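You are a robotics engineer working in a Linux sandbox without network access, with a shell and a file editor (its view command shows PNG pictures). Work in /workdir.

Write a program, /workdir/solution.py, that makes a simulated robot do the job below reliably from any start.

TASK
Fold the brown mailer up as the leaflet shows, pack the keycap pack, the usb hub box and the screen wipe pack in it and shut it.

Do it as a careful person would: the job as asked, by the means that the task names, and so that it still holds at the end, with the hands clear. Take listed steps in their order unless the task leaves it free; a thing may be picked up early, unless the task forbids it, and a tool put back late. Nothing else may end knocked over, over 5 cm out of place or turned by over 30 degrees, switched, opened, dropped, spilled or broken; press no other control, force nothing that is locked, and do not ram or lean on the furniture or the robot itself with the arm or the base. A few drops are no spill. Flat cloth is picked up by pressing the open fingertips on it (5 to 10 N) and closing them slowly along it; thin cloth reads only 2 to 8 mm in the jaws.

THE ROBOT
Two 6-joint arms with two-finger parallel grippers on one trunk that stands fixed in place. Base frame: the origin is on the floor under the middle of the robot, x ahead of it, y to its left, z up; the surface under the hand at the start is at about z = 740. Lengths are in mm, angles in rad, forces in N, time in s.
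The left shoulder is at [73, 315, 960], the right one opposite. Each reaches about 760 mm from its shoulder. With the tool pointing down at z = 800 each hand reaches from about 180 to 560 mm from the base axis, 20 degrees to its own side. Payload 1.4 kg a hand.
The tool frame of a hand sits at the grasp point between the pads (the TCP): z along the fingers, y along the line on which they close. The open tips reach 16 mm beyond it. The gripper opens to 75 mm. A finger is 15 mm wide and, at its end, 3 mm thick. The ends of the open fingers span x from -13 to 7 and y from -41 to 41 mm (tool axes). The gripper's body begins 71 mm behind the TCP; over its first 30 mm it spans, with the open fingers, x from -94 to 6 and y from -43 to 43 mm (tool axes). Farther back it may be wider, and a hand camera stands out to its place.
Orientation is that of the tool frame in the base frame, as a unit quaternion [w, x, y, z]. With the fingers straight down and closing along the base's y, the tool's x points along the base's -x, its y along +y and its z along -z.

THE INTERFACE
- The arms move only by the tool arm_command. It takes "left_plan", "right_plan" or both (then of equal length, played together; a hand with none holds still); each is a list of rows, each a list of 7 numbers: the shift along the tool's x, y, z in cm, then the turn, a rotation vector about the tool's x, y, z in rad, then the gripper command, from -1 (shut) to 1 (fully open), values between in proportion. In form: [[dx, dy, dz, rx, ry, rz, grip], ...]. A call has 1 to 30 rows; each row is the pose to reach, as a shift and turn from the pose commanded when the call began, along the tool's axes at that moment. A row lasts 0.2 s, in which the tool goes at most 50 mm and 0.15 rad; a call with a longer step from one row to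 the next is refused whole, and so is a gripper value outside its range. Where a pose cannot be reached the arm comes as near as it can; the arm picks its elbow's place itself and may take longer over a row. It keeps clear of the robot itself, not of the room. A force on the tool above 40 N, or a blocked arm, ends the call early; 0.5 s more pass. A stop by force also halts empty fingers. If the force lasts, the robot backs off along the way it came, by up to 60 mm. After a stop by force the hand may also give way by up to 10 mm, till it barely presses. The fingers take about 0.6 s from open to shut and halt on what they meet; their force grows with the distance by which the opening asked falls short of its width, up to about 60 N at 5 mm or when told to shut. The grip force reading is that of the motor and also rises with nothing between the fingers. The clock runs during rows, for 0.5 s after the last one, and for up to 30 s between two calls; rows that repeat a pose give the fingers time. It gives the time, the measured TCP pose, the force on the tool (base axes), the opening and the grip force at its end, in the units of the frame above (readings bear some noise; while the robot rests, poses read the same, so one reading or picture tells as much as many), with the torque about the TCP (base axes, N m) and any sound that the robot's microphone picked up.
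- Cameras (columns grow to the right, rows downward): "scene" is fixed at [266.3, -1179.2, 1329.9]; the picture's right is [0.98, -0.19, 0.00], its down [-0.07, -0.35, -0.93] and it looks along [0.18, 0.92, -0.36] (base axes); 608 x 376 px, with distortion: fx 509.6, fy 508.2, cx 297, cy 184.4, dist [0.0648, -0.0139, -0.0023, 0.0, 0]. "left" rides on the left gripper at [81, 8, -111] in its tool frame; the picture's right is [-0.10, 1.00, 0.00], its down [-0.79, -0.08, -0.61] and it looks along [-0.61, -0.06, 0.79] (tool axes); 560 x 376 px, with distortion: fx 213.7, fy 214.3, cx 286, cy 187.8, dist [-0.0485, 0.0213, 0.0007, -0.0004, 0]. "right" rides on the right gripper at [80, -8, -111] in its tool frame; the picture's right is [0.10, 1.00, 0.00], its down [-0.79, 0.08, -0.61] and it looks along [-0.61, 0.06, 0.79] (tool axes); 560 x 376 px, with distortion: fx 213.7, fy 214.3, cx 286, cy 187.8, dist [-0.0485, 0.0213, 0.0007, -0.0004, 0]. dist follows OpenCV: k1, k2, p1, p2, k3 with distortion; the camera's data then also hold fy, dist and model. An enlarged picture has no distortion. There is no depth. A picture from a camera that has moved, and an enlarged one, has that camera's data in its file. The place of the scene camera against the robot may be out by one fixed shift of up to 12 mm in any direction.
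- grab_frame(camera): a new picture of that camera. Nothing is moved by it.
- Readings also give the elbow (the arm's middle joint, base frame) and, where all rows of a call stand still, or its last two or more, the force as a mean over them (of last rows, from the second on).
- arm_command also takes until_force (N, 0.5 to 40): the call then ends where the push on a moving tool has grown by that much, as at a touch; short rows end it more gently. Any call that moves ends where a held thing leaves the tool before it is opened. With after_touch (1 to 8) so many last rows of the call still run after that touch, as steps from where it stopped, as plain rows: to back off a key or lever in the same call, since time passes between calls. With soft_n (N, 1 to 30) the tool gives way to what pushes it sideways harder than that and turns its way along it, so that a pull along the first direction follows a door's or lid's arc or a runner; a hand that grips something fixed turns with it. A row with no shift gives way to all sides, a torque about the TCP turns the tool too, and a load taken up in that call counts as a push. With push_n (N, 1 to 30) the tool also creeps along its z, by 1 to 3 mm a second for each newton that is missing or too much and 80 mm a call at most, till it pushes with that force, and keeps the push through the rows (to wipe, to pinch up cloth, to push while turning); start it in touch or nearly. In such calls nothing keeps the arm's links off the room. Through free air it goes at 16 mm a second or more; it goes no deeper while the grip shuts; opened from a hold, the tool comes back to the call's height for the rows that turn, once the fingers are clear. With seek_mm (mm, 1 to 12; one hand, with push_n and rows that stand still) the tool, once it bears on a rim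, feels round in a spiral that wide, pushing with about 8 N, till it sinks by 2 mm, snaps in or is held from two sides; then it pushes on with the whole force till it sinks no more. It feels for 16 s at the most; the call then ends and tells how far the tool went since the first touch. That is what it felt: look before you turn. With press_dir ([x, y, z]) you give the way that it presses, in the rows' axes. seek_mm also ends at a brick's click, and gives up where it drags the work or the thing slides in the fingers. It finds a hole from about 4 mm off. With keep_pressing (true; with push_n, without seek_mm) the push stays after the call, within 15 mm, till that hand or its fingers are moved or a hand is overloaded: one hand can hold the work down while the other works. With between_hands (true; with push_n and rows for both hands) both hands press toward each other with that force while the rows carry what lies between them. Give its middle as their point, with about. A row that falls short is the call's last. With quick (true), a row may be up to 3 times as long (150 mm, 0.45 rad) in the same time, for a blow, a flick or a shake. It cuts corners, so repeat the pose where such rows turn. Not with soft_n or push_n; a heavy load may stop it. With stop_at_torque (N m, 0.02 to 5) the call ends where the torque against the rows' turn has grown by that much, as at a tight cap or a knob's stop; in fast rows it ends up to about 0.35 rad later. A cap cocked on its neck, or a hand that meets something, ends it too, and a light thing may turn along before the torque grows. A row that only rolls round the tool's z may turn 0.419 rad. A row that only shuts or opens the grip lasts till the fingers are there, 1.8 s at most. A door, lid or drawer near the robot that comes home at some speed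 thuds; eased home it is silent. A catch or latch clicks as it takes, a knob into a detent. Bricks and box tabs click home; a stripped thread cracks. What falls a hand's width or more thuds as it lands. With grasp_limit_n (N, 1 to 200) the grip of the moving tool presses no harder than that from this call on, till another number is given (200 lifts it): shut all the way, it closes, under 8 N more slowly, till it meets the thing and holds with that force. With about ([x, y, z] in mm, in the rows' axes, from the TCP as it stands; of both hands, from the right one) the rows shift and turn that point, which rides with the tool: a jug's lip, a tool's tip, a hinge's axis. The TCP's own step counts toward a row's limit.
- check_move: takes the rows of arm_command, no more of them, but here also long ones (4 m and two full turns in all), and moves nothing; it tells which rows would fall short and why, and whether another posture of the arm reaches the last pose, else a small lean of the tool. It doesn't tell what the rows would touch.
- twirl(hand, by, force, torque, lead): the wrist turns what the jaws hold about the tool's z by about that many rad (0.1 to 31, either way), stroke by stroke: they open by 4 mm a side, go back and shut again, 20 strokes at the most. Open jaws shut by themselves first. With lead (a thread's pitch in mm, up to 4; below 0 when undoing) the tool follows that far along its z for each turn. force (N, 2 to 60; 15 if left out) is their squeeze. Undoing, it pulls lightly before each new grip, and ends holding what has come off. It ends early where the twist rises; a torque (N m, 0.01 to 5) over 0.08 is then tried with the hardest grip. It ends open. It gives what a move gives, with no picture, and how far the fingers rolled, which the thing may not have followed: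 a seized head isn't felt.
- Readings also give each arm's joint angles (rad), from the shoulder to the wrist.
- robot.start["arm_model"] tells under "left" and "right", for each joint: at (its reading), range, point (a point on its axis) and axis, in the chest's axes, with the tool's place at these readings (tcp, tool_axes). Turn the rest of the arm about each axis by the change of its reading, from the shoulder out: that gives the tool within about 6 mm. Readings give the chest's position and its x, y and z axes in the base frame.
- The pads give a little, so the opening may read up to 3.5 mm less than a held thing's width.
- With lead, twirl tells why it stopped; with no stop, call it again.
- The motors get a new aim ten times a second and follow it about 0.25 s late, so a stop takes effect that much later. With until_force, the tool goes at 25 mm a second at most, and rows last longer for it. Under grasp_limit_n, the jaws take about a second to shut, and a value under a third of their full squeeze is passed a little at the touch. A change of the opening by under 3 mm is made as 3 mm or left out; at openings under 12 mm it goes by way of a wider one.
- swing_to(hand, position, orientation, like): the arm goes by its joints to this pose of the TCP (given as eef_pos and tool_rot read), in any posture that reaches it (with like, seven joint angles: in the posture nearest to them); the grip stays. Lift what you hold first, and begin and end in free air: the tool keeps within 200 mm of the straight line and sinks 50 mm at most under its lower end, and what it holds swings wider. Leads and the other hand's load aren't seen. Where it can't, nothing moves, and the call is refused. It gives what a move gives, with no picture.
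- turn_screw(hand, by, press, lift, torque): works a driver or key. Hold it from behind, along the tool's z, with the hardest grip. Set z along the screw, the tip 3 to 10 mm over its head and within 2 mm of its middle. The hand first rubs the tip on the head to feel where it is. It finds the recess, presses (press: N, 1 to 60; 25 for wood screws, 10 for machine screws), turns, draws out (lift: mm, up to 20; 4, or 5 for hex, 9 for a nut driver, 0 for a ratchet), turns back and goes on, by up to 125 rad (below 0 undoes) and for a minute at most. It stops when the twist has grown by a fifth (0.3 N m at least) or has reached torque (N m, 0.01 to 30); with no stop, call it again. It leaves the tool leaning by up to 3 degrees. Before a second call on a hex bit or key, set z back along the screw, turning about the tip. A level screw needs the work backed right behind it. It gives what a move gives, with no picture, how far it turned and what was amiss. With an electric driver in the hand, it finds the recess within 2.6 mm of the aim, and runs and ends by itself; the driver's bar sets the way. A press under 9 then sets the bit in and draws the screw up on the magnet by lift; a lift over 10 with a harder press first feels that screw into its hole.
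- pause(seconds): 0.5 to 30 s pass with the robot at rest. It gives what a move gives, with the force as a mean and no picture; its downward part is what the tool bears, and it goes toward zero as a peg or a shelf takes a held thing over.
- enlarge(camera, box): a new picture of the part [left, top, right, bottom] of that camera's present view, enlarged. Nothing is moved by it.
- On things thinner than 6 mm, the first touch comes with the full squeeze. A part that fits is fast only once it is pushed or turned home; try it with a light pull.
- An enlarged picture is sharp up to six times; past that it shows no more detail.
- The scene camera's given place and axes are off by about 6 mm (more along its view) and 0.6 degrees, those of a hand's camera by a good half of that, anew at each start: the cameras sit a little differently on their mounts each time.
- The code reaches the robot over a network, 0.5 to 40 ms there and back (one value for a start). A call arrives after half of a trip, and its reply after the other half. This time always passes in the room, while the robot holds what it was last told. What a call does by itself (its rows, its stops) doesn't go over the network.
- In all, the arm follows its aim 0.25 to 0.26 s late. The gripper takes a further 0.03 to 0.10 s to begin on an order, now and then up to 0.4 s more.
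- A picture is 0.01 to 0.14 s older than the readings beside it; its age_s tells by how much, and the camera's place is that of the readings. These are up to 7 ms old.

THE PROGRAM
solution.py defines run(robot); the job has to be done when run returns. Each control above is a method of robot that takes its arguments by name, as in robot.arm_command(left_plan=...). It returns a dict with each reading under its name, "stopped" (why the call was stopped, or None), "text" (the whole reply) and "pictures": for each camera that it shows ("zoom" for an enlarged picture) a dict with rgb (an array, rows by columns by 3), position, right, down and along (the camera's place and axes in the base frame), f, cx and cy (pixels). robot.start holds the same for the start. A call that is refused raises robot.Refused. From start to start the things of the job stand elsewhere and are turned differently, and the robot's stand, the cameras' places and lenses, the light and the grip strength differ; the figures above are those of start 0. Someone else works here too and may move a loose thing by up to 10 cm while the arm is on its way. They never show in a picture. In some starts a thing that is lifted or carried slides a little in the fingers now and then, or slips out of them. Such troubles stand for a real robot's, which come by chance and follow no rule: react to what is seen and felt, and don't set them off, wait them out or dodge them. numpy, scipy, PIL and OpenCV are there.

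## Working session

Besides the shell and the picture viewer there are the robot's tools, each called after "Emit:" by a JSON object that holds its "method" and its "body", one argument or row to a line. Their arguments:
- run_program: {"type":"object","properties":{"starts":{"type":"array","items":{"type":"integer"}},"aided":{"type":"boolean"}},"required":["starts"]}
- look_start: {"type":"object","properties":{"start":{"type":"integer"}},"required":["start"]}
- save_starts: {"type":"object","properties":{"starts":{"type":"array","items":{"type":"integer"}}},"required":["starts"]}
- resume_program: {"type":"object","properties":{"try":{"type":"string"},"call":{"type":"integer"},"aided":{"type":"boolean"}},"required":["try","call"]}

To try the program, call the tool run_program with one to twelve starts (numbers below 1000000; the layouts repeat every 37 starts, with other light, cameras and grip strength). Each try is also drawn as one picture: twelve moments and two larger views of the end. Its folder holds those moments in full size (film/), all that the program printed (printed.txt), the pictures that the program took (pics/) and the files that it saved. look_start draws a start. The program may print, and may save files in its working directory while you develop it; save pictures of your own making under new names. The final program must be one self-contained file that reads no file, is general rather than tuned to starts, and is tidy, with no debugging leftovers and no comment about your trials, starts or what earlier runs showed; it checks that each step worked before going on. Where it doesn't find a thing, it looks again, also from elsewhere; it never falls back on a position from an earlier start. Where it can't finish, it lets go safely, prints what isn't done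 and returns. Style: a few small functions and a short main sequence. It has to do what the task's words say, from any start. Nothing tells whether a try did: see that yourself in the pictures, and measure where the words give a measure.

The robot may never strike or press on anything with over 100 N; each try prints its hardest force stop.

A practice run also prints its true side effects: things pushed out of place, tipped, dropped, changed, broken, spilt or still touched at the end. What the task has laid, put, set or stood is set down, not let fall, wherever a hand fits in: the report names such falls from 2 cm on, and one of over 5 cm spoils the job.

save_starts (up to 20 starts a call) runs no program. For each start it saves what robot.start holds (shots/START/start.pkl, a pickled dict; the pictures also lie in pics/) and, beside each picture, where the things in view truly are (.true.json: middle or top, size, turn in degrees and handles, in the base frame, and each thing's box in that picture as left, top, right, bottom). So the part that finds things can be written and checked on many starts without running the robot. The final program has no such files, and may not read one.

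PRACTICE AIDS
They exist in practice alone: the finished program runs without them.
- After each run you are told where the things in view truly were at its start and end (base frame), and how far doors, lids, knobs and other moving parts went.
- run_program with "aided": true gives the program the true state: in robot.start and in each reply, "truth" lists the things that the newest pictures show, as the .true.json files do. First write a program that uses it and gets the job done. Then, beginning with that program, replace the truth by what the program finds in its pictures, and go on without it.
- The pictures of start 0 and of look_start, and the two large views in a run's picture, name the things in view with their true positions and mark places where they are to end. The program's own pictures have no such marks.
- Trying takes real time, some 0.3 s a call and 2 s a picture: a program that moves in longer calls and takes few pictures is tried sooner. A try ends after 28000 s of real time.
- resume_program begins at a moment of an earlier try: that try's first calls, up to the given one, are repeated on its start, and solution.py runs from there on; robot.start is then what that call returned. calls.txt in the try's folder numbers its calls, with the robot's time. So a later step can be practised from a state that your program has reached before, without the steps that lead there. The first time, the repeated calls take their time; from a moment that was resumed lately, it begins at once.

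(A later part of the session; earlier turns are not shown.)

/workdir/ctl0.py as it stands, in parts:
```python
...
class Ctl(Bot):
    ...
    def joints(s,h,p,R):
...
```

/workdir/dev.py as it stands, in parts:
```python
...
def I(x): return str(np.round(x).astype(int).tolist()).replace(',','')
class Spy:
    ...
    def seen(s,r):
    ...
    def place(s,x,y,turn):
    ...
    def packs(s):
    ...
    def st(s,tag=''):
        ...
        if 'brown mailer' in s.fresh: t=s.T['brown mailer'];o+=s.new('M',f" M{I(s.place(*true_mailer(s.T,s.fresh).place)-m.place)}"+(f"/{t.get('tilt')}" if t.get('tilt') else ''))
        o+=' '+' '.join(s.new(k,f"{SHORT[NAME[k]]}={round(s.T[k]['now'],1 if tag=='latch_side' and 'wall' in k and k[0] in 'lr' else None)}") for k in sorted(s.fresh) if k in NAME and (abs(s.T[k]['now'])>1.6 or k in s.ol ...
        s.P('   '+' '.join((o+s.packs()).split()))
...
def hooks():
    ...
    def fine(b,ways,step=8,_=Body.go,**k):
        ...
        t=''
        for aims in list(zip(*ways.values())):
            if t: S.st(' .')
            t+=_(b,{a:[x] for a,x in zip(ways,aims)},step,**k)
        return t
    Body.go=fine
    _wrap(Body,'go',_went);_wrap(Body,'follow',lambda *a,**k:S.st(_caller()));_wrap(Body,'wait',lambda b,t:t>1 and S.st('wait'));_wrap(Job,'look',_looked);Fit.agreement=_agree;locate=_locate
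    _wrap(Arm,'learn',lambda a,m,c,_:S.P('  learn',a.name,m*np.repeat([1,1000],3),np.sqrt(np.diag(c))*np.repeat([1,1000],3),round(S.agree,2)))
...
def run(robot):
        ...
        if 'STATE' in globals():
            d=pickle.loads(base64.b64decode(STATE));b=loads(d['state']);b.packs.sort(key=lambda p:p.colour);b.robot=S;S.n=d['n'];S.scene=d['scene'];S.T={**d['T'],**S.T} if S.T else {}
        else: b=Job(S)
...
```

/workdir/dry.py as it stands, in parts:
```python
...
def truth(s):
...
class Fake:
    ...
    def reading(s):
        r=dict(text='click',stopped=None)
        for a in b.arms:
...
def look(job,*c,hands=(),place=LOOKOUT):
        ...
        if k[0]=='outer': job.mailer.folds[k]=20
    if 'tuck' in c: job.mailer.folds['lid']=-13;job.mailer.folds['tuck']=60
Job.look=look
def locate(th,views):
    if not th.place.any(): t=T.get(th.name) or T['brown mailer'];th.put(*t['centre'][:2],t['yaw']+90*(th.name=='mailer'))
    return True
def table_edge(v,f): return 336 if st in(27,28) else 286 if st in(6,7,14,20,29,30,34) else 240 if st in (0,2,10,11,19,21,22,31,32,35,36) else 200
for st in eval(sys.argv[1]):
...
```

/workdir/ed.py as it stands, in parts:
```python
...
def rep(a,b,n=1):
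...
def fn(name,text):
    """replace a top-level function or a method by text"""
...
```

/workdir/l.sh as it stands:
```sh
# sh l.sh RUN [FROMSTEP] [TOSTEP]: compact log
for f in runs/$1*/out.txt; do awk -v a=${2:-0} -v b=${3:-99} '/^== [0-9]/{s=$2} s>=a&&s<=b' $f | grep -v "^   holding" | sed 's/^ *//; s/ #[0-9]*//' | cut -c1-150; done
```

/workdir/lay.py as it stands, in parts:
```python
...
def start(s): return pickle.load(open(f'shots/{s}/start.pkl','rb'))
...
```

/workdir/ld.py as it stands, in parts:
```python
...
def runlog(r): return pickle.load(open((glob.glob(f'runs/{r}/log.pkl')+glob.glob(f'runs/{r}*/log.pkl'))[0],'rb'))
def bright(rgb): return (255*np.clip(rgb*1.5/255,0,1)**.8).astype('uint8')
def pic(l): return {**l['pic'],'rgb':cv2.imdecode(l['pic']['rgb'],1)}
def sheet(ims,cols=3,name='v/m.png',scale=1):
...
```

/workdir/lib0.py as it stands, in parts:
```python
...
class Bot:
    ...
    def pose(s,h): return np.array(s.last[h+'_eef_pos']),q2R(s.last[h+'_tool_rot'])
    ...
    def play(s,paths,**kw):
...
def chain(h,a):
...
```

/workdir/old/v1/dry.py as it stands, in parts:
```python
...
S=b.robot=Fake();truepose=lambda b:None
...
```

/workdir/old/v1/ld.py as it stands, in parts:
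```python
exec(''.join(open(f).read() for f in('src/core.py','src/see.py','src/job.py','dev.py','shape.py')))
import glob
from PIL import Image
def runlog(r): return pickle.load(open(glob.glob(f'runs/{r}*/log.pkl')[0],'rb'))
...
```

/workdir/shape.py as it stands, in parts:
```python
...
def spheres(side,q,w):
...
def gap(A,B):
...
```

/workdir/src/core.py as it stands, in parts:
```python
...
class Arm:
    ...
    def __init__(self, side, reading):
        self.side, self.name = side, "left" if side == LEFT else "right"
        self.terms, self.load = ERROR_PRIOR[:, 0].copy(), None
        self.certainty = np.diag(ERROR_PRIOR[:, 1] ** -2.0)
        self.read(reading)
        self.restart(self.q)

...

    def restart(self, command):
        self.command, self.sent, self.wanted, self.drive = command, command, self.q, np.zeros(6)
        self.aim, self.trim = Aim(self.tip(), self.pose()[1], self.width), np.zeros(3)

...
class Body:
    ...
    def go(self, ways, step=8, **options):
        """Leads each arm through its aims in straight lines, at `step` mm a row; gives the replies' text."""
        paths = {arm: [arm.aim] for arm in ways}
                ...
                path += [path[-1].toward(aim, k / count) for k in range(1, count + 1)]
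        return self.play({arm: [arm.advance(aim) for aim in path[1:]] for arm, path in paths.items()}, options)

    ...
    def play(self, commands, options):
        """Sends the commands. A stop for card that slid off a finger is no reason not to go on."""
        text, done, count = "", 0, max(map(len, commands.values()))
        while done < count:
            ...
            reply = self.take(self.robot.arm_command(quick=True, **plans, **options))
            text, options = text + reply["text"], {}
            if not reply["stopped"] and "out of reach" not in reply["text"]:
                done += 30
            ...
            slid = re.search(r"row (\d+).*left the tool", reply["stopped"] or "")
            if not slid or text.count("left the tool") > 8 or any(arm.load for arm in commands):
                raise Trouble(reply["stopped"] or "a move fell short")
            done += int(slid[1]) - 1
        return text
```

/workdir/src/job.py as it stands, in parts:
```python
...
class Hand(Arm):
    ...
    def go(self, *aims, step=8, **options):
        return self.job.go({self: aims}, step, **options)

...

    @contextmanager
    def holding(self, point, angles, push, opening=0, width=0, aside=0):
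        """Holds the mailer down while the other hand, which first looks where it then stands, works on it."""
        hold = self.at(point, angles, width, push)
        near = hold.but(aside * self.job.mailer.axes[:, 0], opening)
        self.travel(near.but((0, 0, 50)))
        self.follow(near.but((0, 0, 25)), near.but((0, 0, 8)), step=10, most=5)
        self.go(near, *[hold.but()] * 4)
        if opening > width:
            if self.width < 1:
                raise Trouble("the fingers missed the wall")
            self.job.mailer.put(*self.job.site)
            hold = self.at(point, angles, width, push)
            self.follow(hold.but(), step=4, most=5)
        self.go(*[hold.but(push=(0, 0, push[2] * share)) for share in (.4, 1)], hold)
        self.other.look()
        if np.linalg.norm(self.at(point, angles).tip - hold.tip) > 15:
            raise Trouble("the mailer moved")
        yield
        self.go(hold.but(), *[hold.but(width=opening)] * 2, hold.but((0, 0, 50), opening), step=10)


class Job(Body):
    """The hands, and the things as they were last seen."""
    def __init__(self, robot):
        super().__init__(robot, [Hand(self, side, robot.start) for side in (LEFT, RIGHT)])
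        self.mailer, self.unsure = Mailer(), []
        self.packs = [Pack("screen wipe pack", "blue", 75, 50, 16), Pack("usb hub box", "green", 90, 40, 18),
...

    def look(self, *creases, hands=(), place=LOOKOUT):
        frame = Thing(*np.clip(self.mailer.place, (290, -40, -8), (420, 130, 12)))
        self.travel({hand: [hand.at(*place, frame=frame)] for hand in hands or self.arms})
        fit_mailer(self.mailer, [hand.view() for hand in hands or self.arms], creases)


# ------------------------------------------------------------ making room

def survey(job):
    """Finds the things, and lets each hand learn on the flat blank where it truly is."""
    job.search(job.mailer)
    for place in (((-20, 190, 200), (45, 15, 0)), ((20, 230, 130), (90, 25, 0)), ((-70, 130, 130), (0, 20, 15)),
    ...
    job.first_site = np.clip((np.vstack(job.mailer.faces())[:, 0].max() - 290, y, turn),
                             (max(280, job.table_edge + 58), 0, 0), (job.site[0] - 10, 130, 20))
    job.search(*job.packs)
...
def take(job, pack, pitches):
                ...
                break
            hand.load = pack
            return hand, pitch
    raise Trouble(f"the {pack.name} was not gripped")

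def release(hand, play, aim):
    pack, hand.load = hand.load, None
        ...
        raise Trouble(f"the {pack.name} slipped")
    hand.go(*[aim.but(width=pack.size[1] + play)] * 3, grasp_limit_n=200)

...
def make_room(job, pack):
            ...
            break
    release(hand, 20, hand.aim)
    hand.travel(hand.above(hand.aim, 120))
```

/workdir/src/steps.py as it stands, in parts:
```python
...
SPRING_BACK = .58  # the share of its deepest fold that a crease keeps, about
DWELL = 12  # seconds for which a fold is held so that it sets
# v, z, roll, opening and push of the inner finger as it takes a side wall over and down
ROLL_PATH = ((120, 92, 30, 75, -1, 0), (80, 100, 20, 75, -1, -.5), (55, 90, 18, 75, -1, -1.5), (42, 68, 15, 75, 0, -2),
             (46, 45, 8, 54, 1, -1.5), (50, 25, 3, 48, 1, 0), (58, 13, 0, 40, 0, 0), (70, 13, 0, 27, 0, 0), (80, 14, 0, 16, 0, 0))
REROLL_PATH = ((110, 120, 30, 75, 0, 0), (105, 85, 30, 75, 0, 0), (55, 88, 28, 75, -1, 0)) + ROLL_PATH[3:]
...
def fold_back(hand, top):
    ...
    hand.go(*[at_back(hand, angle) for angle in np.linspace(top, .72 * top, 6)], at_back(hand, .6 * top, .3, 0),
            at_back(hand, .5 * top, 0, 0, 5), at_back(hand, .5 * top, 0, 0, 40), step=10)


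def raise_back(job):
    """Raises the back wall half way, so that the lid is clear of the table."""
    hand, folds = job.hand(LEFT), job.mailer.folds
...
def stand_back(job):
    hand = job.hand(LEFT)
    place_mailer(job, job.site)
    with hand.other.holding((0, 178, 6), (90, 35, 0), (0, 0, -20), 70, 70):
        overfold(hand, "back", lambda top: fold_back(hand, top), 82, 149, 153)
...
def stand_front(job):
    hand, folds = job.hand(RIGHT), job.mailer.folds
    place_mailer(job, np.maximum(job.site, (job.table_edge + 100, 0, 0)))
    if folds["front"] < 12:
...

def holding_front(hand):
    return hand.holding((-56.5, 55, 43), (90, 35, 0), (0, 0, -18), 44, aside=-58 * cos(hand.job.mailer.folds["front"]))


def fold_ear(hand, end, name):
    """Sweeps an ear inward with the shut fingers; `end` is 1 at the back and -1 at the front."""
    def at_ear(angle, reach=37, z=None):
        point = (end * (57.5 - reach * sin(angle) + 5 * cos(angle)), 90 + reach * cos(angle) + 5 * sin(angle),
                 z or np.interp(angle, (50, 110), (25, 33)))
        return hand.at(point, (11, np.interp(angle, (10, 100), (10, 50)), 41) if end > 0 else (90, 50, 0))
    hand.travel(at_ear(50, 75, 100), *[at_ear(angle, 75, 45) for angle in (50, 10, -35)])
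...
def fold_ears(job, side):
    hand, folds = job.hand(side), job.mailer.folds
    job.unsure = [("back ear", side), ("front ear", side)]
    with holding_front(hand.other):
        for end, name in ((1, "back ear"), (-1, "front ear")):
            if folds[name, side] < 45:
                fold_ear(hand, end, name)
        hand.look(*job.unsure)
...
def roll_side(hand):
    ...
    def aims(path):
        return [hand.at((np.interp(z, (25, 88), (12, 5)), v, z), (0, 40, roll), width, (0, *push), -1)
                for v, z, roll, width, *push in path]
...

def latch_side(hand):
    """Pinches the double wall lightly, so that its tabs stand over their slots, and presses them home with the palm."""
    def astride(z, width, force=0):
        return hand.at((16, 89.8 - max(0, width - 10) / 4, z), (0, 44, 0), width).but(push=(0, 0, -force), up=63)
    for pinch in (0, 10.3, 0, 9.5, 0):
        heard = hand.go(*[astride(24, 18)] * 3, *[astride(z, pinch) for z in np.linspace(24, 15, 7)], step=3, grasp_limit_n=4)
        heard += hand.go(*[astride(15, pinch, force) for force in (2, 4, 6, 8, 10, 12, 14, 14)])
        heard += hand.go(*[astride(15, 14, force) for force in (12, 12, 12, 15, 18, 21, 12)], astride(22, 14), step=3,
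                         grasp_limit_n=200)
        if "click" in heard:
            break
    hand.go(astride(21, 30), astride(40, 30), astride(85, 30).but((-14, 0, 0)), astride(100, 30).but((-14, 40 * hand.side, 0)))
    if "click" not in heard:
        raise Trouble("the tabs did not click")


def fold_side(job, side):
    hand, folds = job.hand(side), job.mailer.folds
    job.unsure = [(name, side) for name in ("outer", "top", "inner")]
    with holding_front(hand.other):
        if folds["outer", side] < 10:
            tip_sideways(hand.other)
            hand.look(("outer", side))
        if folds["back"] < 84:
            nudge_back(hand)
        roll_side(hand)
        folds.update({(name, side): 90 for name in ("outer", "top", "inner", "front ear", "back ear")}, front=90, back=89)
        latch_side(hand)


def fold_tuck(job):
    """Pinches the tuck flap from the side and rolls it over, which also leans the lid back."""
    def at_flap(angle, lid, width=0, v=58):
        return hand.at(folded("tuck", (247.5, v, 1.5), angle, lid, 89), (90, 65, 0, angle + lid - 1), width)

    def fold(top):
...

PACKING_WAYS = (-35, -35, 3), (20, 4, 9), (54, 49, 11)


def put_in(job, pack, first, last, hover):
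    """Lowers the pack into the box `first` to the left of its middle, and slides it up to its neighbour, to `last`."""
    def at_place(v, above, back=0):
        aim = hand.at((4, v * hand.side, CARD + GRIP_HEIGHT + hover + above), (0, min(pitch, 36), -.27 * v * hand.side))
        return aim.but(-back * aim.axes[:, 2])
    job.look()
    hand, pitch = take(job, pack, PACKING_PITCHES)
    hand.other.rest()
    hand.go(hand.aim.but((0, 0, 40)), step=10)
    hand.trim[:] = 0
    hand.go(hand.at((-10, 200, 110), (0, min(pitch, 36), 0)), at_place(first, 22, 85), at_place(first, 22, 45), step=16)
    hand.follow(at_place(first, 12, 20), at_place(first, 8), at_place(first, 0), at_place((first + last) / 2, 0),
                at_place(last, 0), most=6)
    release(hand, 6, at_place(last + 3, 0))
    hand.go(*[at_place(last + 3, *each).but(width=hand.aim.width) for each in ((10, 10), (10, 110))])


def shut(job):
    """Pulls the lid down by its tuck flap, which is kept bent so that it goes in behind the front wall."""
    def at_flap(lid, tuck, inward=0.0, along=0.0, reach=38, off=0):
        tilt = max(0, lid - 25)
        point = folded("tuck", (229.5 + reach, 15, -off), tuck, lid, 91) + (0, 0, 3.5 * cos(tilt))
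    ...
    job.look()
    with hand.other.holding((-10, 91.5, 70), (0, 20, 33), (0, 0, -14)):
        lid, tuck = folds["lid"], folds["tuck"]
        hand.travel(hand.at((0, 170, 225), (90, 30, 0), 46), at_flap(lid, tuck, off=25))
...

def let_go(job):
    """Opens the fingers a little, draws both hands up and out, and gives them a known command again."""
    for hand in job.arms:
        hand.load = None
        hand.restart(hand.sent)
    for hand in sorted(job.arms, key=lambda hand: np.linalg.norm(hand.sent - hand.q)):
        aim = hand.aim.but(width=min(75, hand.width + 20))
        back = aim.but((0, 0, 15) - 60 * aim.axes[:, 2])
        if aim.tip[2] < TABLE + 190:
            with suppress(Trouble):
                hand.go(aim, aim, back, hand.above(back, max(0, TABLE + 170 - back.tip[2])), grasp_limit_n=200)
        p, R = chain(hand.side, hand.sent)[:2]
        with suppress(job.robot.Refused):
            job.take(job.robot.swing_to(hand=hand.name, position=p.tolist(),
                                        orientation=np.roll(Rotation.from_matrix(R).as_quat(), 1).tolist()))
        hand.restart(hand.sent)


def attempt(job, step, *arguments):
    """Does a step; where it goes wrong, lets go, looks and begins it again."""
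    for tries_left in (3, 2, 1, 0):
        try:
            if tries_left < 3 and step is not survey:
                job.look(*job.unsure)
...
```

```bash
cd /workdir
for s in 077_start14 079_start28; do sh l.sh $s 14 17 | grep "^release\|^put_in.*e\[.*\(scr\|usb\|key\)" | cut -c1-130 | grep -v "49\]\|5[01]\]"; done
cat > t19.py <<'EOF'
src=open('t18.py').read().split("if __name__")[0];exec(src)
faces=Pack.faces;Pack.faces=lambda p:faces(p)+(0,0,3)
ims=[]
for r in('076','077_start14','079_start28','079_start3'):
    n0=runlog(r)['marks']['17']['n']
    n,c,V,b,t=next(cases(r,n0,n0+8));m=b.mailer;fit_mailer(m,V,c)
    T=[l for l in runlog(r)['log'] if l['n']<=n][-1]['T']
    for p in b.packs:
        q=T[p.name];o=f"{r} {p.name[:3]} true {I(t.local(np.array(q['centre'])))} {(q['yaw']-t.place[2]+90)%180-90:.0f}"
        for v in V:
            f=Fit([v],p.colour,lambda x:p.moved((*m.world((*x[:2],0))[:2],m.place[2]+x[2])).faces(),(4,dict(blue=-44,green=3,yellow=49)[p.colour],0),(10,10,10));f.refine((3,3,2,2,1,1,1))
            o+=f" | {f.x} n={int(f.seen[0].sum())} a={f.agreement():.2f}"
        print(o)
    ims+=[bright(pic(l)['rgb'])[:250,130:430] for l in runlog(r)['log'] if n-4<l['n']<=n][-1:]
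sheet(ims,4)
EOF
python3 t19.py
```

```text
put_in L[10 299 178]e[-2 0 -2]w0 R[94 -337 52]e[4 2 2]w49 scr[92 -341 48]-83/1
put_in R[-24 -29 77]e[-3 0 2]w49 B=90 scr[-21 -28 73]0/9
put_in R[5 -34 17]e[1 1 1]w49 M[3 1 1] scr[8 -33 14]1/7
release R[4 -34 13]e[0 -2 -3]w56 scr[8 -34 11]1/0
put_in L[184 410 47]e[-2 -1 -3]w39 R[0 -303 178]e[-3 0 -2]w0 usb[186 411 47]2/1
put_in L[-23 20 76]e[-3 3 -6]w39 M[0 -3 1] scr[3 -39 11]0/0 usb[-23 17 77]-1/6
put_in L[3 6 19]e[-1 2 -3]w39 M[-1 -4 1] scr[3 -43 11]1/0 usb[3 5 20]0/10
release L[4 3 22]e[0 -4 0]w46 scr[4 -50 11]2/0 usb[2 5 12]0/0
put_in L[-25 49 80]e[-4 5 -3]w44 R[3 -299 178]e[-2 0 -2]w0 B=90 key[-26 48 78]0/15
put_in L[6 52 26]e[2 3 2]w44 M[2 -2 1] scr[8 -47 11]2/0 usb[6 6 12]0/0 key[3 52 25]3/19
release L[7 51 24]e[3 -1 0]w51 M[2 -5 1] scr[8 -49 11]2/0 usb[6 0 12]0/0 key[3 51 12]0/0
put_in L[-31 299 180]e[-1 1 0]w0 R[71 -346 52]e[0 0 2]w49 scr[75 -350 53]-20/0
put_in R[-22 -31 72]e[-2 -2 -4]w49 B=90 F=90 scr[-15 -28 75]1/10
put_in R[5 -36 16]e[1 -1 0]w49 scr[12 -33 18]1/9
release R[5 -32 15]e[1 0 -1]w56 scr[12 -34 11]1/0
put_in L[-25 20 78]e[-4 3 -4]w39 M[-1 -5 1] B=90 F=90 scr[11 -37 11]1/0 usb[-23 18 78]-0/6
put_in L[6 8 22]e[2 4 0]w39 scr[12 -41 11]2/0 usb[7 6 22]2/13
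release L[5 5 20]e[1 -2 -2]w46 M[-1 -6 1] scr[12 -47 11]4/0 usb[5 4 12]2/0
put_in L[-57 1 118]e[-1 -3 -6]w46 usb[5 4 12]1/0
put_in L[-25 48 79]e[-5 3 -4]w44 B=90 key[-18 45 82]-0/15
put_in L[4 48 24]e[0 -1 0]w44 usb[6 2 12]4/0 key[11 46 28]-0/14
release L[5 49 23]e[1 -3 -1]w51 scr[13 -47 11]5/0 usb[6 -3 12]5/0 key[12 48 12]1/0
put_in L[-56 22 124]e[0 -8 1]w51 key[11 49 12]-0/0
076 scr true [5 -48 11] 3 | [  6.8 -49.2   2.7] n=618 a=0.70 | [  5.2 -46.6  -0.2] n=340 a=0.72
076 usb true [7 -3 12] 3 | [ 9.5 -3.4  3.5] n=914 a=0.75 | [ 5.5  3.6 -1.6] n=1018 a=0.54
076 key true [6 47 12] 1 | [ 7.2 45.6  2.1] n=473 a=0.74 | [ 3.6 50.  -0.1] n=651 a=0.75
077_start14 scr true [5 -44 11] 1 | [  6.6 -57.6  -5. ] n=527 a=0.77 | [  5.3 -42.3   1.9] n=522 a=0.74
077_start14 usb true [4 5 12] -1 | [ 7.1  0.2 -1.2] n=950 a=0.77 | [4.  5.2 1.4] n=1070 a=0.74
077_start14 key true [2 56 12] -1 | [ 4.7 49.9 -2.4] n=145 a=0.70 | [ 1.3 61.9  2.2] n=767 a=0.73
079_start28 scr true [13 -45 11] 4 | [ 12.8 -50.7   0.9] n=514 a=0.64 | [  9.6 -41.2  -1.1] n=406 a=0.63
079_start28 usb true [6 -1 12] 4 | [ 8.6 -1.8  1.5] n=887 a=0.76 | [5.7 3.2 8.4] n=1055 a=0.83
079_start28 key true [12 51 12] -1 | [11.7 48.3  0.8] n=353 a=0.71 | [11.  56.9  0.6] n=730 a=0.74
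079_start3 scr true [3 -33 11] 3 | [  5.9 -51.9   1.3] n=740 a=0.78 | [  3.3 -31.    0.5] n=688 a=0.77
079_start3 usb true [8 15 12] -0 | [10.4  4.5 -1.3] n=994 a=0.73 | [10.1 14.1  8.9] n=883 a=0.74
079_start3 key true [7 60 12] 2 | [ 7.7 55.7 -5.4] n=166 a=0.65 | [ 7.8 66.2  1.5] n=679 a=0.68
```

View /workdir/v/m.png

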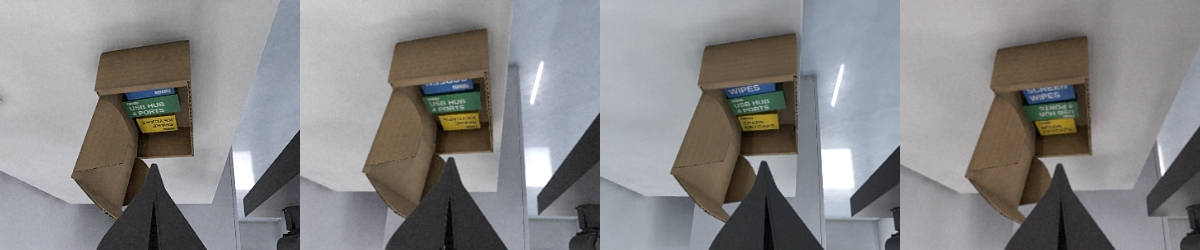

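```bash
cd /workdir && cat shape.py | head -40; cat > t20.py <<'EOF'
import sys;sys.argv=['','[]',0,0]
exec(open('dry.py').read())
FAST=True
T=truth(0);S=Fake();S.start=pickle.load(open('shots/0/start.pkl','rb'));b=Job(S);m=b.mailer;m.put(380,0,0);h=b.hand(-1);o=h.other
ho=o.at((-56.5,55,43),(90,35,0));Zo=spheres(1,o.joints(ho),3)
keep={k:PANELS[k] for k in PANELS}
def wing_gap(Z):
    R,t=m.frames();best=(99,'')
    for k,X in Z.items():
        for i,(n,pn) in enumerate(PANELS.items()):
            if n not in('lid',('wing',-1),'back','tuck'): continue
            L=(X[:,:3]-t[i])@R[i];O=np.float32(pn[3])
            for l,r in zip(L,X[:,3]):
                g=np.hypot(max(0,-cv2.pointPolygonTest(O,(l[0],l[1]),True)),l[2])-r-1.5
                if g<best[0]: best=(round(g),k[:4]+str(n[0]))
    return best
for B,Lid in((85,7),(89,10)):
  m.folds.update(back=B,lid=Lid)
  for pitch,u in((40,(12,5)),(44,(10,2))):
    r=[]
    for v,z,roll,w,*p in ROLL_PATH:
        a=h.at((np.interp(z,(25,88),u),v,z),(0,pitch,roll),w,finger=-1);Z=spheres(-1,h.joints(a),w);r.append(f"{wing_gap(Z)} a{gap(Zo,Z)[0]:.0f} c{a.camera()[0]:.0f}".replace("'",''))
    print(B,Lid,pitch,*r)
EOF
python3 t20.py
```

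```text
def _grid(lo,hi,d=12): return np.stack(np.meshgrid(*[np.linspace(a,b,int(abs(b-a)/d)+2) for a,b in zip(lo,hi)]),-1).reshape(-1,3)
_F=np.array([(x,y,z) for z in np.linspace(16,-62,14) for x in np.linspace(np.interp(-z,[-16,28,51,62],[-7,-45,-90,-90]),6,int(3+(16-z)/9)) for y in(0,np.interp(-z,[-16,10,51],[3,8,25])*(1 if x>-20 else .5))])
_RAIL=_grid((-92,-46,-88),(4,46,-68))
def spheres(side,q,w):
    p,R,P,A=chain(side,q);T=lambda X,r:np.c_[p+X@R.T,np.full(len(X),r)];L=lambda a,b,r,n=8:np.c_[np.linspace(a,b,n),np.full(n,r)]
    f=_F+[0,w/2,0];d=unit(P[3]-P[2]);up=np.cross(d,A[2]);k=P[2]+60*(up*.971+d*.238)+45*d
    return dict(finger=T(np.vstack([f,f*[1,-1,1]]),0),rail=T(_RAIL,2),motor=L(P[4],P[4]+50*R[:,2],33,4),knob=L(P[4]+45*A[4],P[4]+75*A[4],35,3),wrist=np.vstack([L(P[3],P[4],33,4),L(P[3]-15*A[3],P[3]+15*A[3],33,2)]),
      cam=np.vstack([T(np.linspace([-15,0,-115],[81,8*side,-120],8),7),T(np.array([[90,8*side,-122.]]),19)]),fore=np.vstack([L(k,P[3],30,10),L(P[2],k,38,3)]),upper=L(P[1],P[2],40,10))
def gap(A,B):
    from scipy.spatial.distance import cdist
    return min(((cdist(a[:,:3],b[:,:3])-a[:,3:]-b[:,3]).min(),i,j) for i,a in A.items() for j,b in B.items() if 'upper' not in(i,j))
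85 7 40 (42, fingwing) a139 c227 (34, fingt) a89 c227 (24, fingt) a62 c227 (22, fingl) a52 c230 (21, fingl) a55 c232 (20, fingl) a53 c234 (20, fingl) a43 c234 (20, fingl) a48 c234 (20, fingl) a53 c234
85 7 44 (50, fingwing) a137 c221 (42, fingt) a88 c221 (34, fingt) a62 c221 (32, fingt) a52 c224 (31, fingl) a55 c227 (29, fingl) a52 c229 (30, fingl) a41 c229 (30, fingwing) a46 c229 (30, fingwing) a51 c229
89 10 40 (29, fingwing) a139 c227 (22, fingl) a89 c227 (3, fingt) a62 c227 (4, fingt) a52 c230 (6, fingl) a55 c232 (7, fingl) a53 c234 (9, fingl) a43 c234 (9, fingl) a48 c234 (9, fingwing) a53 c234
89 10 44 (36, fingwing) a137 c221 (28, fingt) a88 c221 (13, fingt) a62 c221 (14, fingt) a52 c224 (15, fingl) a55 c227 (16, fingl) a52 c229 (18, fingl) a41 c229 (18, fingl) a46 c229 (18, fingl) a51 c229
```

```bash
cd /workdir && cat > e.py <<'EOF'
from ed import *
fn('latch_side','''
def latch_side(hand):
    """Closes the double wall just so far that its tabs stand over their slots, and presses them home with the palm."""
    def astride(z, width, force=0):
        return hand.at((16, 89.8 - max(0, width - 10) / 4, z), (0, 44, 0), width).but(push=(0, 0, -force), up=63)

    def press(width):
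        hand.go(*[astride(26, 15)] * 4, *[astride(z, width) for z in np.linspace(26, 16, 6)],
                *[astride(15, width, force) for force in (*range(0, 19, 2), 18, 12, 6, 0)], astride(22, width), step=4)
    gap = 9.7
    for _ in range(5):
        if not hand.clicked:
            press(gap)
            gap += np.clip(9.8 - hand.width, -.6, .6)
    if not hand.clicked:
        raise Trouble("the tabs did not click")
    press(15)
    hand.go(astride(24, 30), astride(40, 30), astride(85, 30).but((-14, 0, 0)), astride(100, 30).but((-14, 40 * hand.side, 0)))
''')
rep('''            text, options = text + reply["text"], {}
''','''            options = {}
            for arm in commands:
                arm.clicked |= "click" in reply["text"]
''')
rep('''        text, done, count = "", 0, max(map(len, commands.values()))''','''        stops, done, count = 0, 0, max(map(len, commands.values()))''')
rep('''            if not slid or text.count("left the tool") > 8 or any(arm.load for arm in commands):''','''            if not slid or stops > 8 or any(arm.load for arm in commands):''')
rep('''            done += int(slid[1]) - 1
        return text
''','''            stops, done = stops + 1, done + int(slid[1]) - 1
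''')
rep('''at `step` mm a row; gives the replies' text."""''','''at `step` mm a row."""''')
rep("        return self.play({arm:","        self.play({arm:")
rep("        return self.job.go({self: aims}, step, **options)","        self.job.go({self: aims}, step, **options)")
rep("self.terms, self.load = ERROR_PRIOR[:, 0].copy(), None","self.terms, self.load, self.clicked = ERROR_PRIOR[:, 0].copy(), None, False")
rep('''        t=''
        for aims in list(zip(*ways.values())):
            if t: S.st(' .')
            t+=_(b,{a:[x] for a,x in zip(ways,aims)},step,**k)
        return t
''','''        for i,aims in enumerate(zip(*ways.values())):
            if i: S.st(' .')
            _(b,{a:[x] for a,x in zip(ways,aims)},step,**k)
''')
rep("1 if tag=='latch_side'","1 if tag=='press'")
rep('''        return [hand.at((np.interp(z, (25, 88), (12, 5)), v, z), (0, 40, roll)''','''        return [hand.at((np.interp(z, (25, 88), (11, 2)), v, z), (0, 43, roll)''')
rep("(58, 13, 0, 40, 0, 0), (70, 13, 0, 27, 0, 0), (80, 14, 0, 16, 0, 0))","(58, 15, 0, 40, 0, 0), (70, 15, 0, 27, 0, 0), (80, 16, 0, 16, 0, 0))")
fn('fold_side','''
def fold_side(job, side):
    hand, folds = job.hand(side), job.mailer.folds
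    job.unsure = [(name, side) for name in ("outer", "top", "inner")]
    if hand.clicked:
        return folds.update(dict.fromkeys(job.unsure, 90))
    with holding_front(hand.other):
        for ears in ([], EARS):
            if folds["outer", side] < 10:
                for ear in ears:
                    fold_ear(hand, *ear)
                tip_sideways(hand.other)
                hand.look(("outer", side))
        if folds["back"] < 84:
            nudge_back(hand)
        roll_side(hand)
        folds.update({(name, side): 90 for name in ("outer", "top", "inner", "front ear", "back ear")}, front=90, back=89)
        latch_side(hand)
''')
rep('''        for end, name in ((1, "back ear"), (-1, "front ear")):
            if folds[name, side] < 45:
                fold_ear(hand, end, name)''','''        for name, end in EARS:
            if folds[name, side] < 45:
                fold_ear(hand, name, end)''')
rep("def fold_ear(hand, end, name):","def fold_ear(hand, name, end):")
rep('''job.unsure = [("back ear", side), ("front ear", side)]''','''job.unsure = [(name, side) for name, _ in EARS]''')
rep("DWELL = 12 ",'EARS = ("back ear", 1), ("front ear", -1)\nDWELL = 12 ')
fn('holding_front','''
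def holding_front(hand):
    hand.look()
    return hand.holding((-56.5, 52, 43), (90, 35, 0), (0, 0, -18), 44, aside=-58 * cos(hand.job.mailer.folds["front"]))


def holding_side(hand):
    hand.job.look()
    return hand.holding((-10, 91.5, 70), (0, 20, 33), (0, 0, -14))
'''.replace("    hand.job.look()\n",""))
rep("    with hand.other.holding((-10, 91.5, 70), (0, 20, 33), (0, 0, -14)):\n        lid","    with holding_side(hand.other):\n        lid")
fn('Hand.holding','''
    @contextmanager
    def holding(self, point, angles, push, opening=0, width=0, aside=0):
        """Holds the mailer down while the other hand, which first looks where it then stands, works on it."""
        hold, self.job.holder = self.at(point, angles, width, push), self
        near = hold.but(aside * self.job.mailer.axes[:, 0], opening)
        self.travel(near.but((0, 0, 50)))
        self.follow(near.but((0, 0, 25)), near.but((0, 0, 8)), step=10, most=5)
        self.go(near, *[hold.but()] * 4)
        if opening > width:
            if self.width < 1:
                raise Trouble("the fingers missed the wall")
            self.job.mailer.put(*self.job.site)
            hold = self.at(point, angles, width, push)
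            self.follow(hold.but(), step=4, most=5)
        self.go(*[hold.but(push=(0, 0, push[2] * share)) for share in (.4, 1)], hold)
        if not self.other.load:
            self.other.look()
        if max(np.linalg.norm(self.at(point, angles).tip - hold.tip), hold.tip[2] - self.tip()[2]) > 15:
            raise Trouble("the mailer moved")
        yield
        self.go(*[hold.but()] * 2, *[hold.but(width=opening)] * 3, hold.but((0, 0, 50), opening), step=10)
''')
rep("self.mailer, self.unsure = Mailer(), []","self.mailer, self.unsure, self.holder = Mailer(), [], None")
fn('Body.follow','''
    def follow(self, ways, step=6, most=12, repeats=0):
        """Like go, but after each aim makes up for what the hands fell short by, up to `most` mm."""
        for aims in zip(*ways.values()):
            for _ in range(1 + repeats):
                self.go({arm: [aim] for arm, aim in zip(ways, aims)}, step)
                misses = [arm.aim.tip - arm.tip() for arm in ways]
                for arm, miss in zip(ways, misses):
                    arm.trim = np.clip(arm.trim + .7 * miss, -most, most)
                if np.abs(misses).max() < 2:
                    break
''')
fn('put_in','''
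def put_in(job, pack, first, last, hover):
    """Lowers the pack into the box `first` to the left of its middle, and slides it up to its neighbour, to `last`."""
    def at_place(v, above, back=0):
        aim = hand.at((4, v * hand.side, CARD + GRIP_HEIGHT + hover + above), (0, min(pitch, 36), -.27 * v * hand.side))
        return aim.but(-back * aim.axes[:, 2])
    for _ in range(3):
        if any(is_packed(pack, job.mailer, view) for view in job.look()):
            return
        hand, pitch = take(job, pack, PACKING_PITCHES)
        with holding_side(hand.other):
            hand.go(hand.aim.but((0, 0, 40)), step=10)
            hand.trim[:] = 0
            hand.go(*[hand.at(point, (0, min(pitch, 36), 0)) for point in ((-20, 210, 100), (-48, 145, 105))],
                    at_place(first, 22, 85), at_place(first, 22, 45), step=16)
            hand.follow(at_place(first, 12, 20), at_place(first, 10), most=8)
            hand.follow(at_place(first, 0), at_place(last, 0), step=3, most=10, repeats=2)
            release(hand, 6)
            hand.go(*[at_place(last, *each).but(width=hand.aim.width) for each in ((10, 10), (10, 110))])
    raise Trouble(f"the {pack.name} does not stay in the box")
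'''.replace('''    for _ in range(3):
        if any(is_packed(pack, job.mailer, view) for view in job.look()):
            return
''','''    for tries_left in (2, 1, 0):
        if any(is_packed(pack, job.mailer, view) for view in job.look()):
            return
        if not tries_left:
            raise Trouble(f"the {pack.name} does not stay in the box")
''').replace('''    raise Trouble(f"the {pack.name} does not stay in the box")
\n''','\n').rsplit('\n    raise',1)[0])
rep("(-35, -35, 3), (20, 4, 9), (54, 49, 11)","(-37, -37, 3), (19, 3, 9), (56, 48, 11)")
rep("def release(hand, play, aim):","def release(hand, play):")
rep("hand.go(*[aim.but(width=pack.size[1] + play)] * 3, grasp_limit_n=200)","hand.go(*[hand.aim.but(width=pack.size[1] + play)] * 3, grasp_limit_n=200)")
rep("release(hand, 20, hand.aim)","release(hand, 20)")
fn('Job.look','''
    def look(self, *creases, hands=(), place=LOOKOUT):
        """Looks at the mailer and at these creases of it; gives the views."""
        frame = Thing(*np.clip(self.mailer.place, (290, -40, -8), (420, 130, 12)))
        ways = {hand: [hand.at(*place, frame=frame)] for hand in hands or self.arms}
        if any(np.linalg.norm(hand.aim.tip - aim.tip) > 25 for hand, (aim,) in ways.items()):
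            self.travel(ways)
        views = [hand.view() for hand in ways]
        fit_mailer(self.mailer, views, creases)
        return views
''')
rep('''    job.look()
    x, y, turn = job.mailer.place
    job.table_edge, job.table_middle = table_edge([hand.view() for hand in job.arms], min(x - 60, 370)), y
    job.site = np.array([max(370, job.table_edge + 68), 0, 0])''','''    views = job.look()
    x, y, turn = job.mailer.place
    job.table_edge, job.table_middle = table_edge(views, min(x - 60, 370)), y
    job.site = np.array([max(390, job.table_edge + 68), 0, 0])''')
rep("(job.site[0] - 10, 130, 20))","(max(360, job.table_edge + 58), 130, 20))")
rep("    place_mailer(job, np.maximum(job.site, (job.table_edge + 100, 0, 0)))","    place_mailer(job, np.array([max(365, job.table_edge + 100), 0, 0]))")
rep("    place_mailer(job, job.site)\n    with hand.other.holding((0, 178","    place_mailer(job, np.minimum(job.site, (job.mailer.place[0], 0, 0)))\n    with hand.other.holding((0, 178")
rep('''def table_edge(''','''def is_packed(pack, mailer, view):
    """Whether the pack's colour is seen inside the box."""
    inside = mailer.world([(u, v, 15) for u, v in mirrored([(-50, 80), (50, 80)])])
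    return (view.silhouette([inside]) * view.masks[pack.colour]).sum() > 150


def table_edge(''')
fn('let_go','''
def let_go(job):
    """Eases off and draws the hands out, the one that holds the mailer last; a pack is put back where it lay."""
    for hand in sorted(job.arms, key=lambda hand: hand is job.holder):
        pack, hand.load = hand.load, None
        hand.restart(hand.sent, hand.aim.width)
        carries, width = pack and hand.width > pack.size[1] - 6, min(75, hand.width + 20)
        aim = hand.aim.but(width=0 if carries else width)
        backs = [aim.but((0, 0, 70 - back) - back * aim.axes[:, 2]) for back in (55, 35, 15, 0) if hand is not job.holder]
        back = next(filter(hand.reaches, backs), aim.but((0, 0, 50)))
        with suppress(Trouble):
            if aim.tip[2] < TABLE + 190:
                hand.go(*[hand.aim] * 3, *[aim] * 3, back, hand.above(back, max(0, TABLE + 170 - back.tip[2])))
            if carries:
                hand.go(hand.grasp.but((0, 0, 100), 0), hand.grasp.but(width=0), *[hand.grasp] * 3, hand.above(hand.grasp, 120))
            hand.go(hand.aim, grasp_limit_n=200)
        p, R = chain(hand.side, hand.sent)[:2]
        with suppress(job.robot.Refused):
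            job.take(job.robot.swing_to(hand=hand.name, position=p.tolist(),
                                        orientation=np.roll(Rotation.from_matrix(R).as_quat(), 1).tolist()))
        hand.restart(hand.sent, hand.aim.width)
    job.holder = None
''')
rep('''    def restart(self, command):
        self.command, self.sent, self.wanted, self.drive = command, command, self.q, np.zeros(6)
        self.aim, self.trim = Aim(self.tip(), self.pose()[1], self.width), np.zeros(3)''','''    def restart(self, command, width):
        self.command, self.sent, self.wanted, self.drive = command, command, self.q, np.zeros(6)
        self.aim, self.trim = Aim(self.tip(), self.pose()[1], width), np.zeros(3)''')
rep("self.restart(self.q)","self.restart(self.q, self.width)")
rep("            hand.load = pack\n","            hand.load, hand.grasp = pack, aim\n")
rep("step=10)\n\n\nclass Job","step=10)\n        self.job.holder = None\n\n\nclass Job")
rep("b.packs.sort(key=lambda p:p.colour);","b.holder=None;[vars(a).setdefault('clicked',False) for a in b.arms];")
rep("    if 'tuck' in c","    if 'tuck' in c") if 0 else None
EOF
python3 e.py && python3 - <<'EOF'
s=open('/workdir/dry.py').read()
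s=s.replace("job.mailer.folds['tuck']=60\n","job.mailer.folds['tuck']=60\n    return [0]\ndef is_packed(p,m,v): p.k=getattr(p,'k',0)+1;return p.k>1\n")
s=s.replace("r=dict(text='click',stopped=None)","r=dict(text='click'*any(f.f_code.co_name=='press' for f,_ in traceback.walk_stack(sys._getframe())),stopped=None)")
open('/workdir/dry.py','w').write(s)
EOF
sed -n '/^def put_in/,/^def shut/p' src/steps.py | tail -8; python3 dry.py '[17]' 5 17 | cut -c1-200
```

```text
                    at_place(first, 22, 85), at_place(first, 22, 45), step=16)
            hand.follow(at_place(first, 12, 20), at_place(first, 10), most=8)
            hand.follow(at_place(first, 0), at_place(last, 0), step=3, most=10, repeats=2)
            release(hand, 6)
            hand.go(*[at_place(last, *each).but(width=hand.aim.width) for each in ((10, 10), (10, 110))])


def shut(job):
start 17
  slide:162 place_mailer:184 stand_front:152 30 {'panel': (-3.0, 'rail', ('wing', 1), 1, 21)}
  slide:163 place_mailer:184 stand_front:152 7 {'panel': (-3.0, 'rail', ('wing', 1), 1, 0)}
  fold_ear:179 fold_ears:191 8 {'panel': (3.0, 'rail', ('wing', 1), 1, 7)}
  tip_sideways:212 fold_side:280 21 {'ease': (-6.15, '[0 0 0 0 0 0 0 0 0 0 6]')}
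  tip_sideways:214 fold_side:280 19 {'ease': (-6.15, '[6 0 0 0 0 0 0 0 0 0]')}
  fold:298 overfold:23 fold_tuck:305 26 {'panel': (-3.0, 'rail', ('wing', 1), 1, 24)}
  fold:301 overfold:23 fold_tuck:305 20 {'panel': (-3.0, 'rail', ('wing', 1), 1, 0)}
  fold:320 overfold:23 fold_wing:328 3 {'panel': (-1.0, 'rail', ('wing', 1), 1, 2)}
  fold:323 overfold:23 fold_wing:328 7 {'panel': (-3.0, 'rail', ('wing', 1), 1, 4)}
  shut:372 10 {'ease': (-1.22, '[0 0 0 0 1]')}
```

```bash
cd /workdir && ls && wc -l src/*.py && cat mk.sh s.sh l.sh
```

```text
c1.py
c2.py
c3.py
c4.py
c5.py
ctl0.py
dev.py
dry.py
ds.py
e.py
ed.py
fisher.py
go.sh
l.sh
lay.py
ld.py
lib0.py
mk.sh
mont.py
o.py
o.sh
old
opt.py
p1.py
p2.py
pics
runs
s.sh
shape.py
shots
solution.py
src
start0
summ.py
t1.py
t10.py
t11.py
t12.py
t13.py
t14.py
t15.py
t16.py
t17.py
t18.py
t19.py
t2.py
t20.py
t3.py
t4.py
t5.py
t6.py
t7.py
t8.py
t9.py
v
vis0.py
x.py
x0.py
x1.py
x2.py
x3.py
x4.py
x5.py
x6.py
x7.py
x8.py
xa.py
  304 src/core.py
  290 src/job.py
   99 src/model.py
  205 src/see.py
  436 src/steps.py
 1334 total
# sh mk.sh 'FIRST,LAST=..' [RUN MARK]
cat src/core.py src/model.py src/see.py src/job.py src/steps.py dev.py > solution.py
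if [ -f "$1" ]; then cat $1; else echo "$1"; fi >> solution.py
if [ -n "$2" ]; then python3 -c "
import pickle,base64,glob,sys
f=glob.glob('runs/$2/log.pkl')[0];d=pickle.load(open(f,'rb'))['marks']['$3'];print(f,d['n'],file=sys.stderr)
print('FIRST=$3;STATE=',base64.b64encode(pickle.dumps(d)))" >> solution.py; fi
python3 -c "import ast;ast.parse(open('solution.py').read())"
# sh s.sh RUN : step summary
for d in runs/$1_*; do echo "# $d: $(grep -E '^== [0-9]' $d/out.txt | tail -1 | cut -c4-)"; awk '/^== [0-9]/{s=$2} /^(== [A-Z]|!)/&&!/held thing left|heard: click/{print "  " s, $0}' $d/out.txt | sed "s/Trouble//; s/'run:[0-9]*', 'attempt:[0-9]*', //; s/approached as far as the arm can//; s/== //; s/'//g" | cut -c1-170 | uniq -c | cut -c6-; done
# sh l.sh RUN [FROMSTEP] [TOSTEP]: compact log
for f in runs/$1*/out.txt; do awk -v a=${2:-0} -v b=${3:-99} '/^== [0-9]/{s=$2} s>=a&&s<=b' $f | grep -v "^   holding" | sed 's/^ *//; s/ #[0-9]*//' | cut -c1-150; done
```

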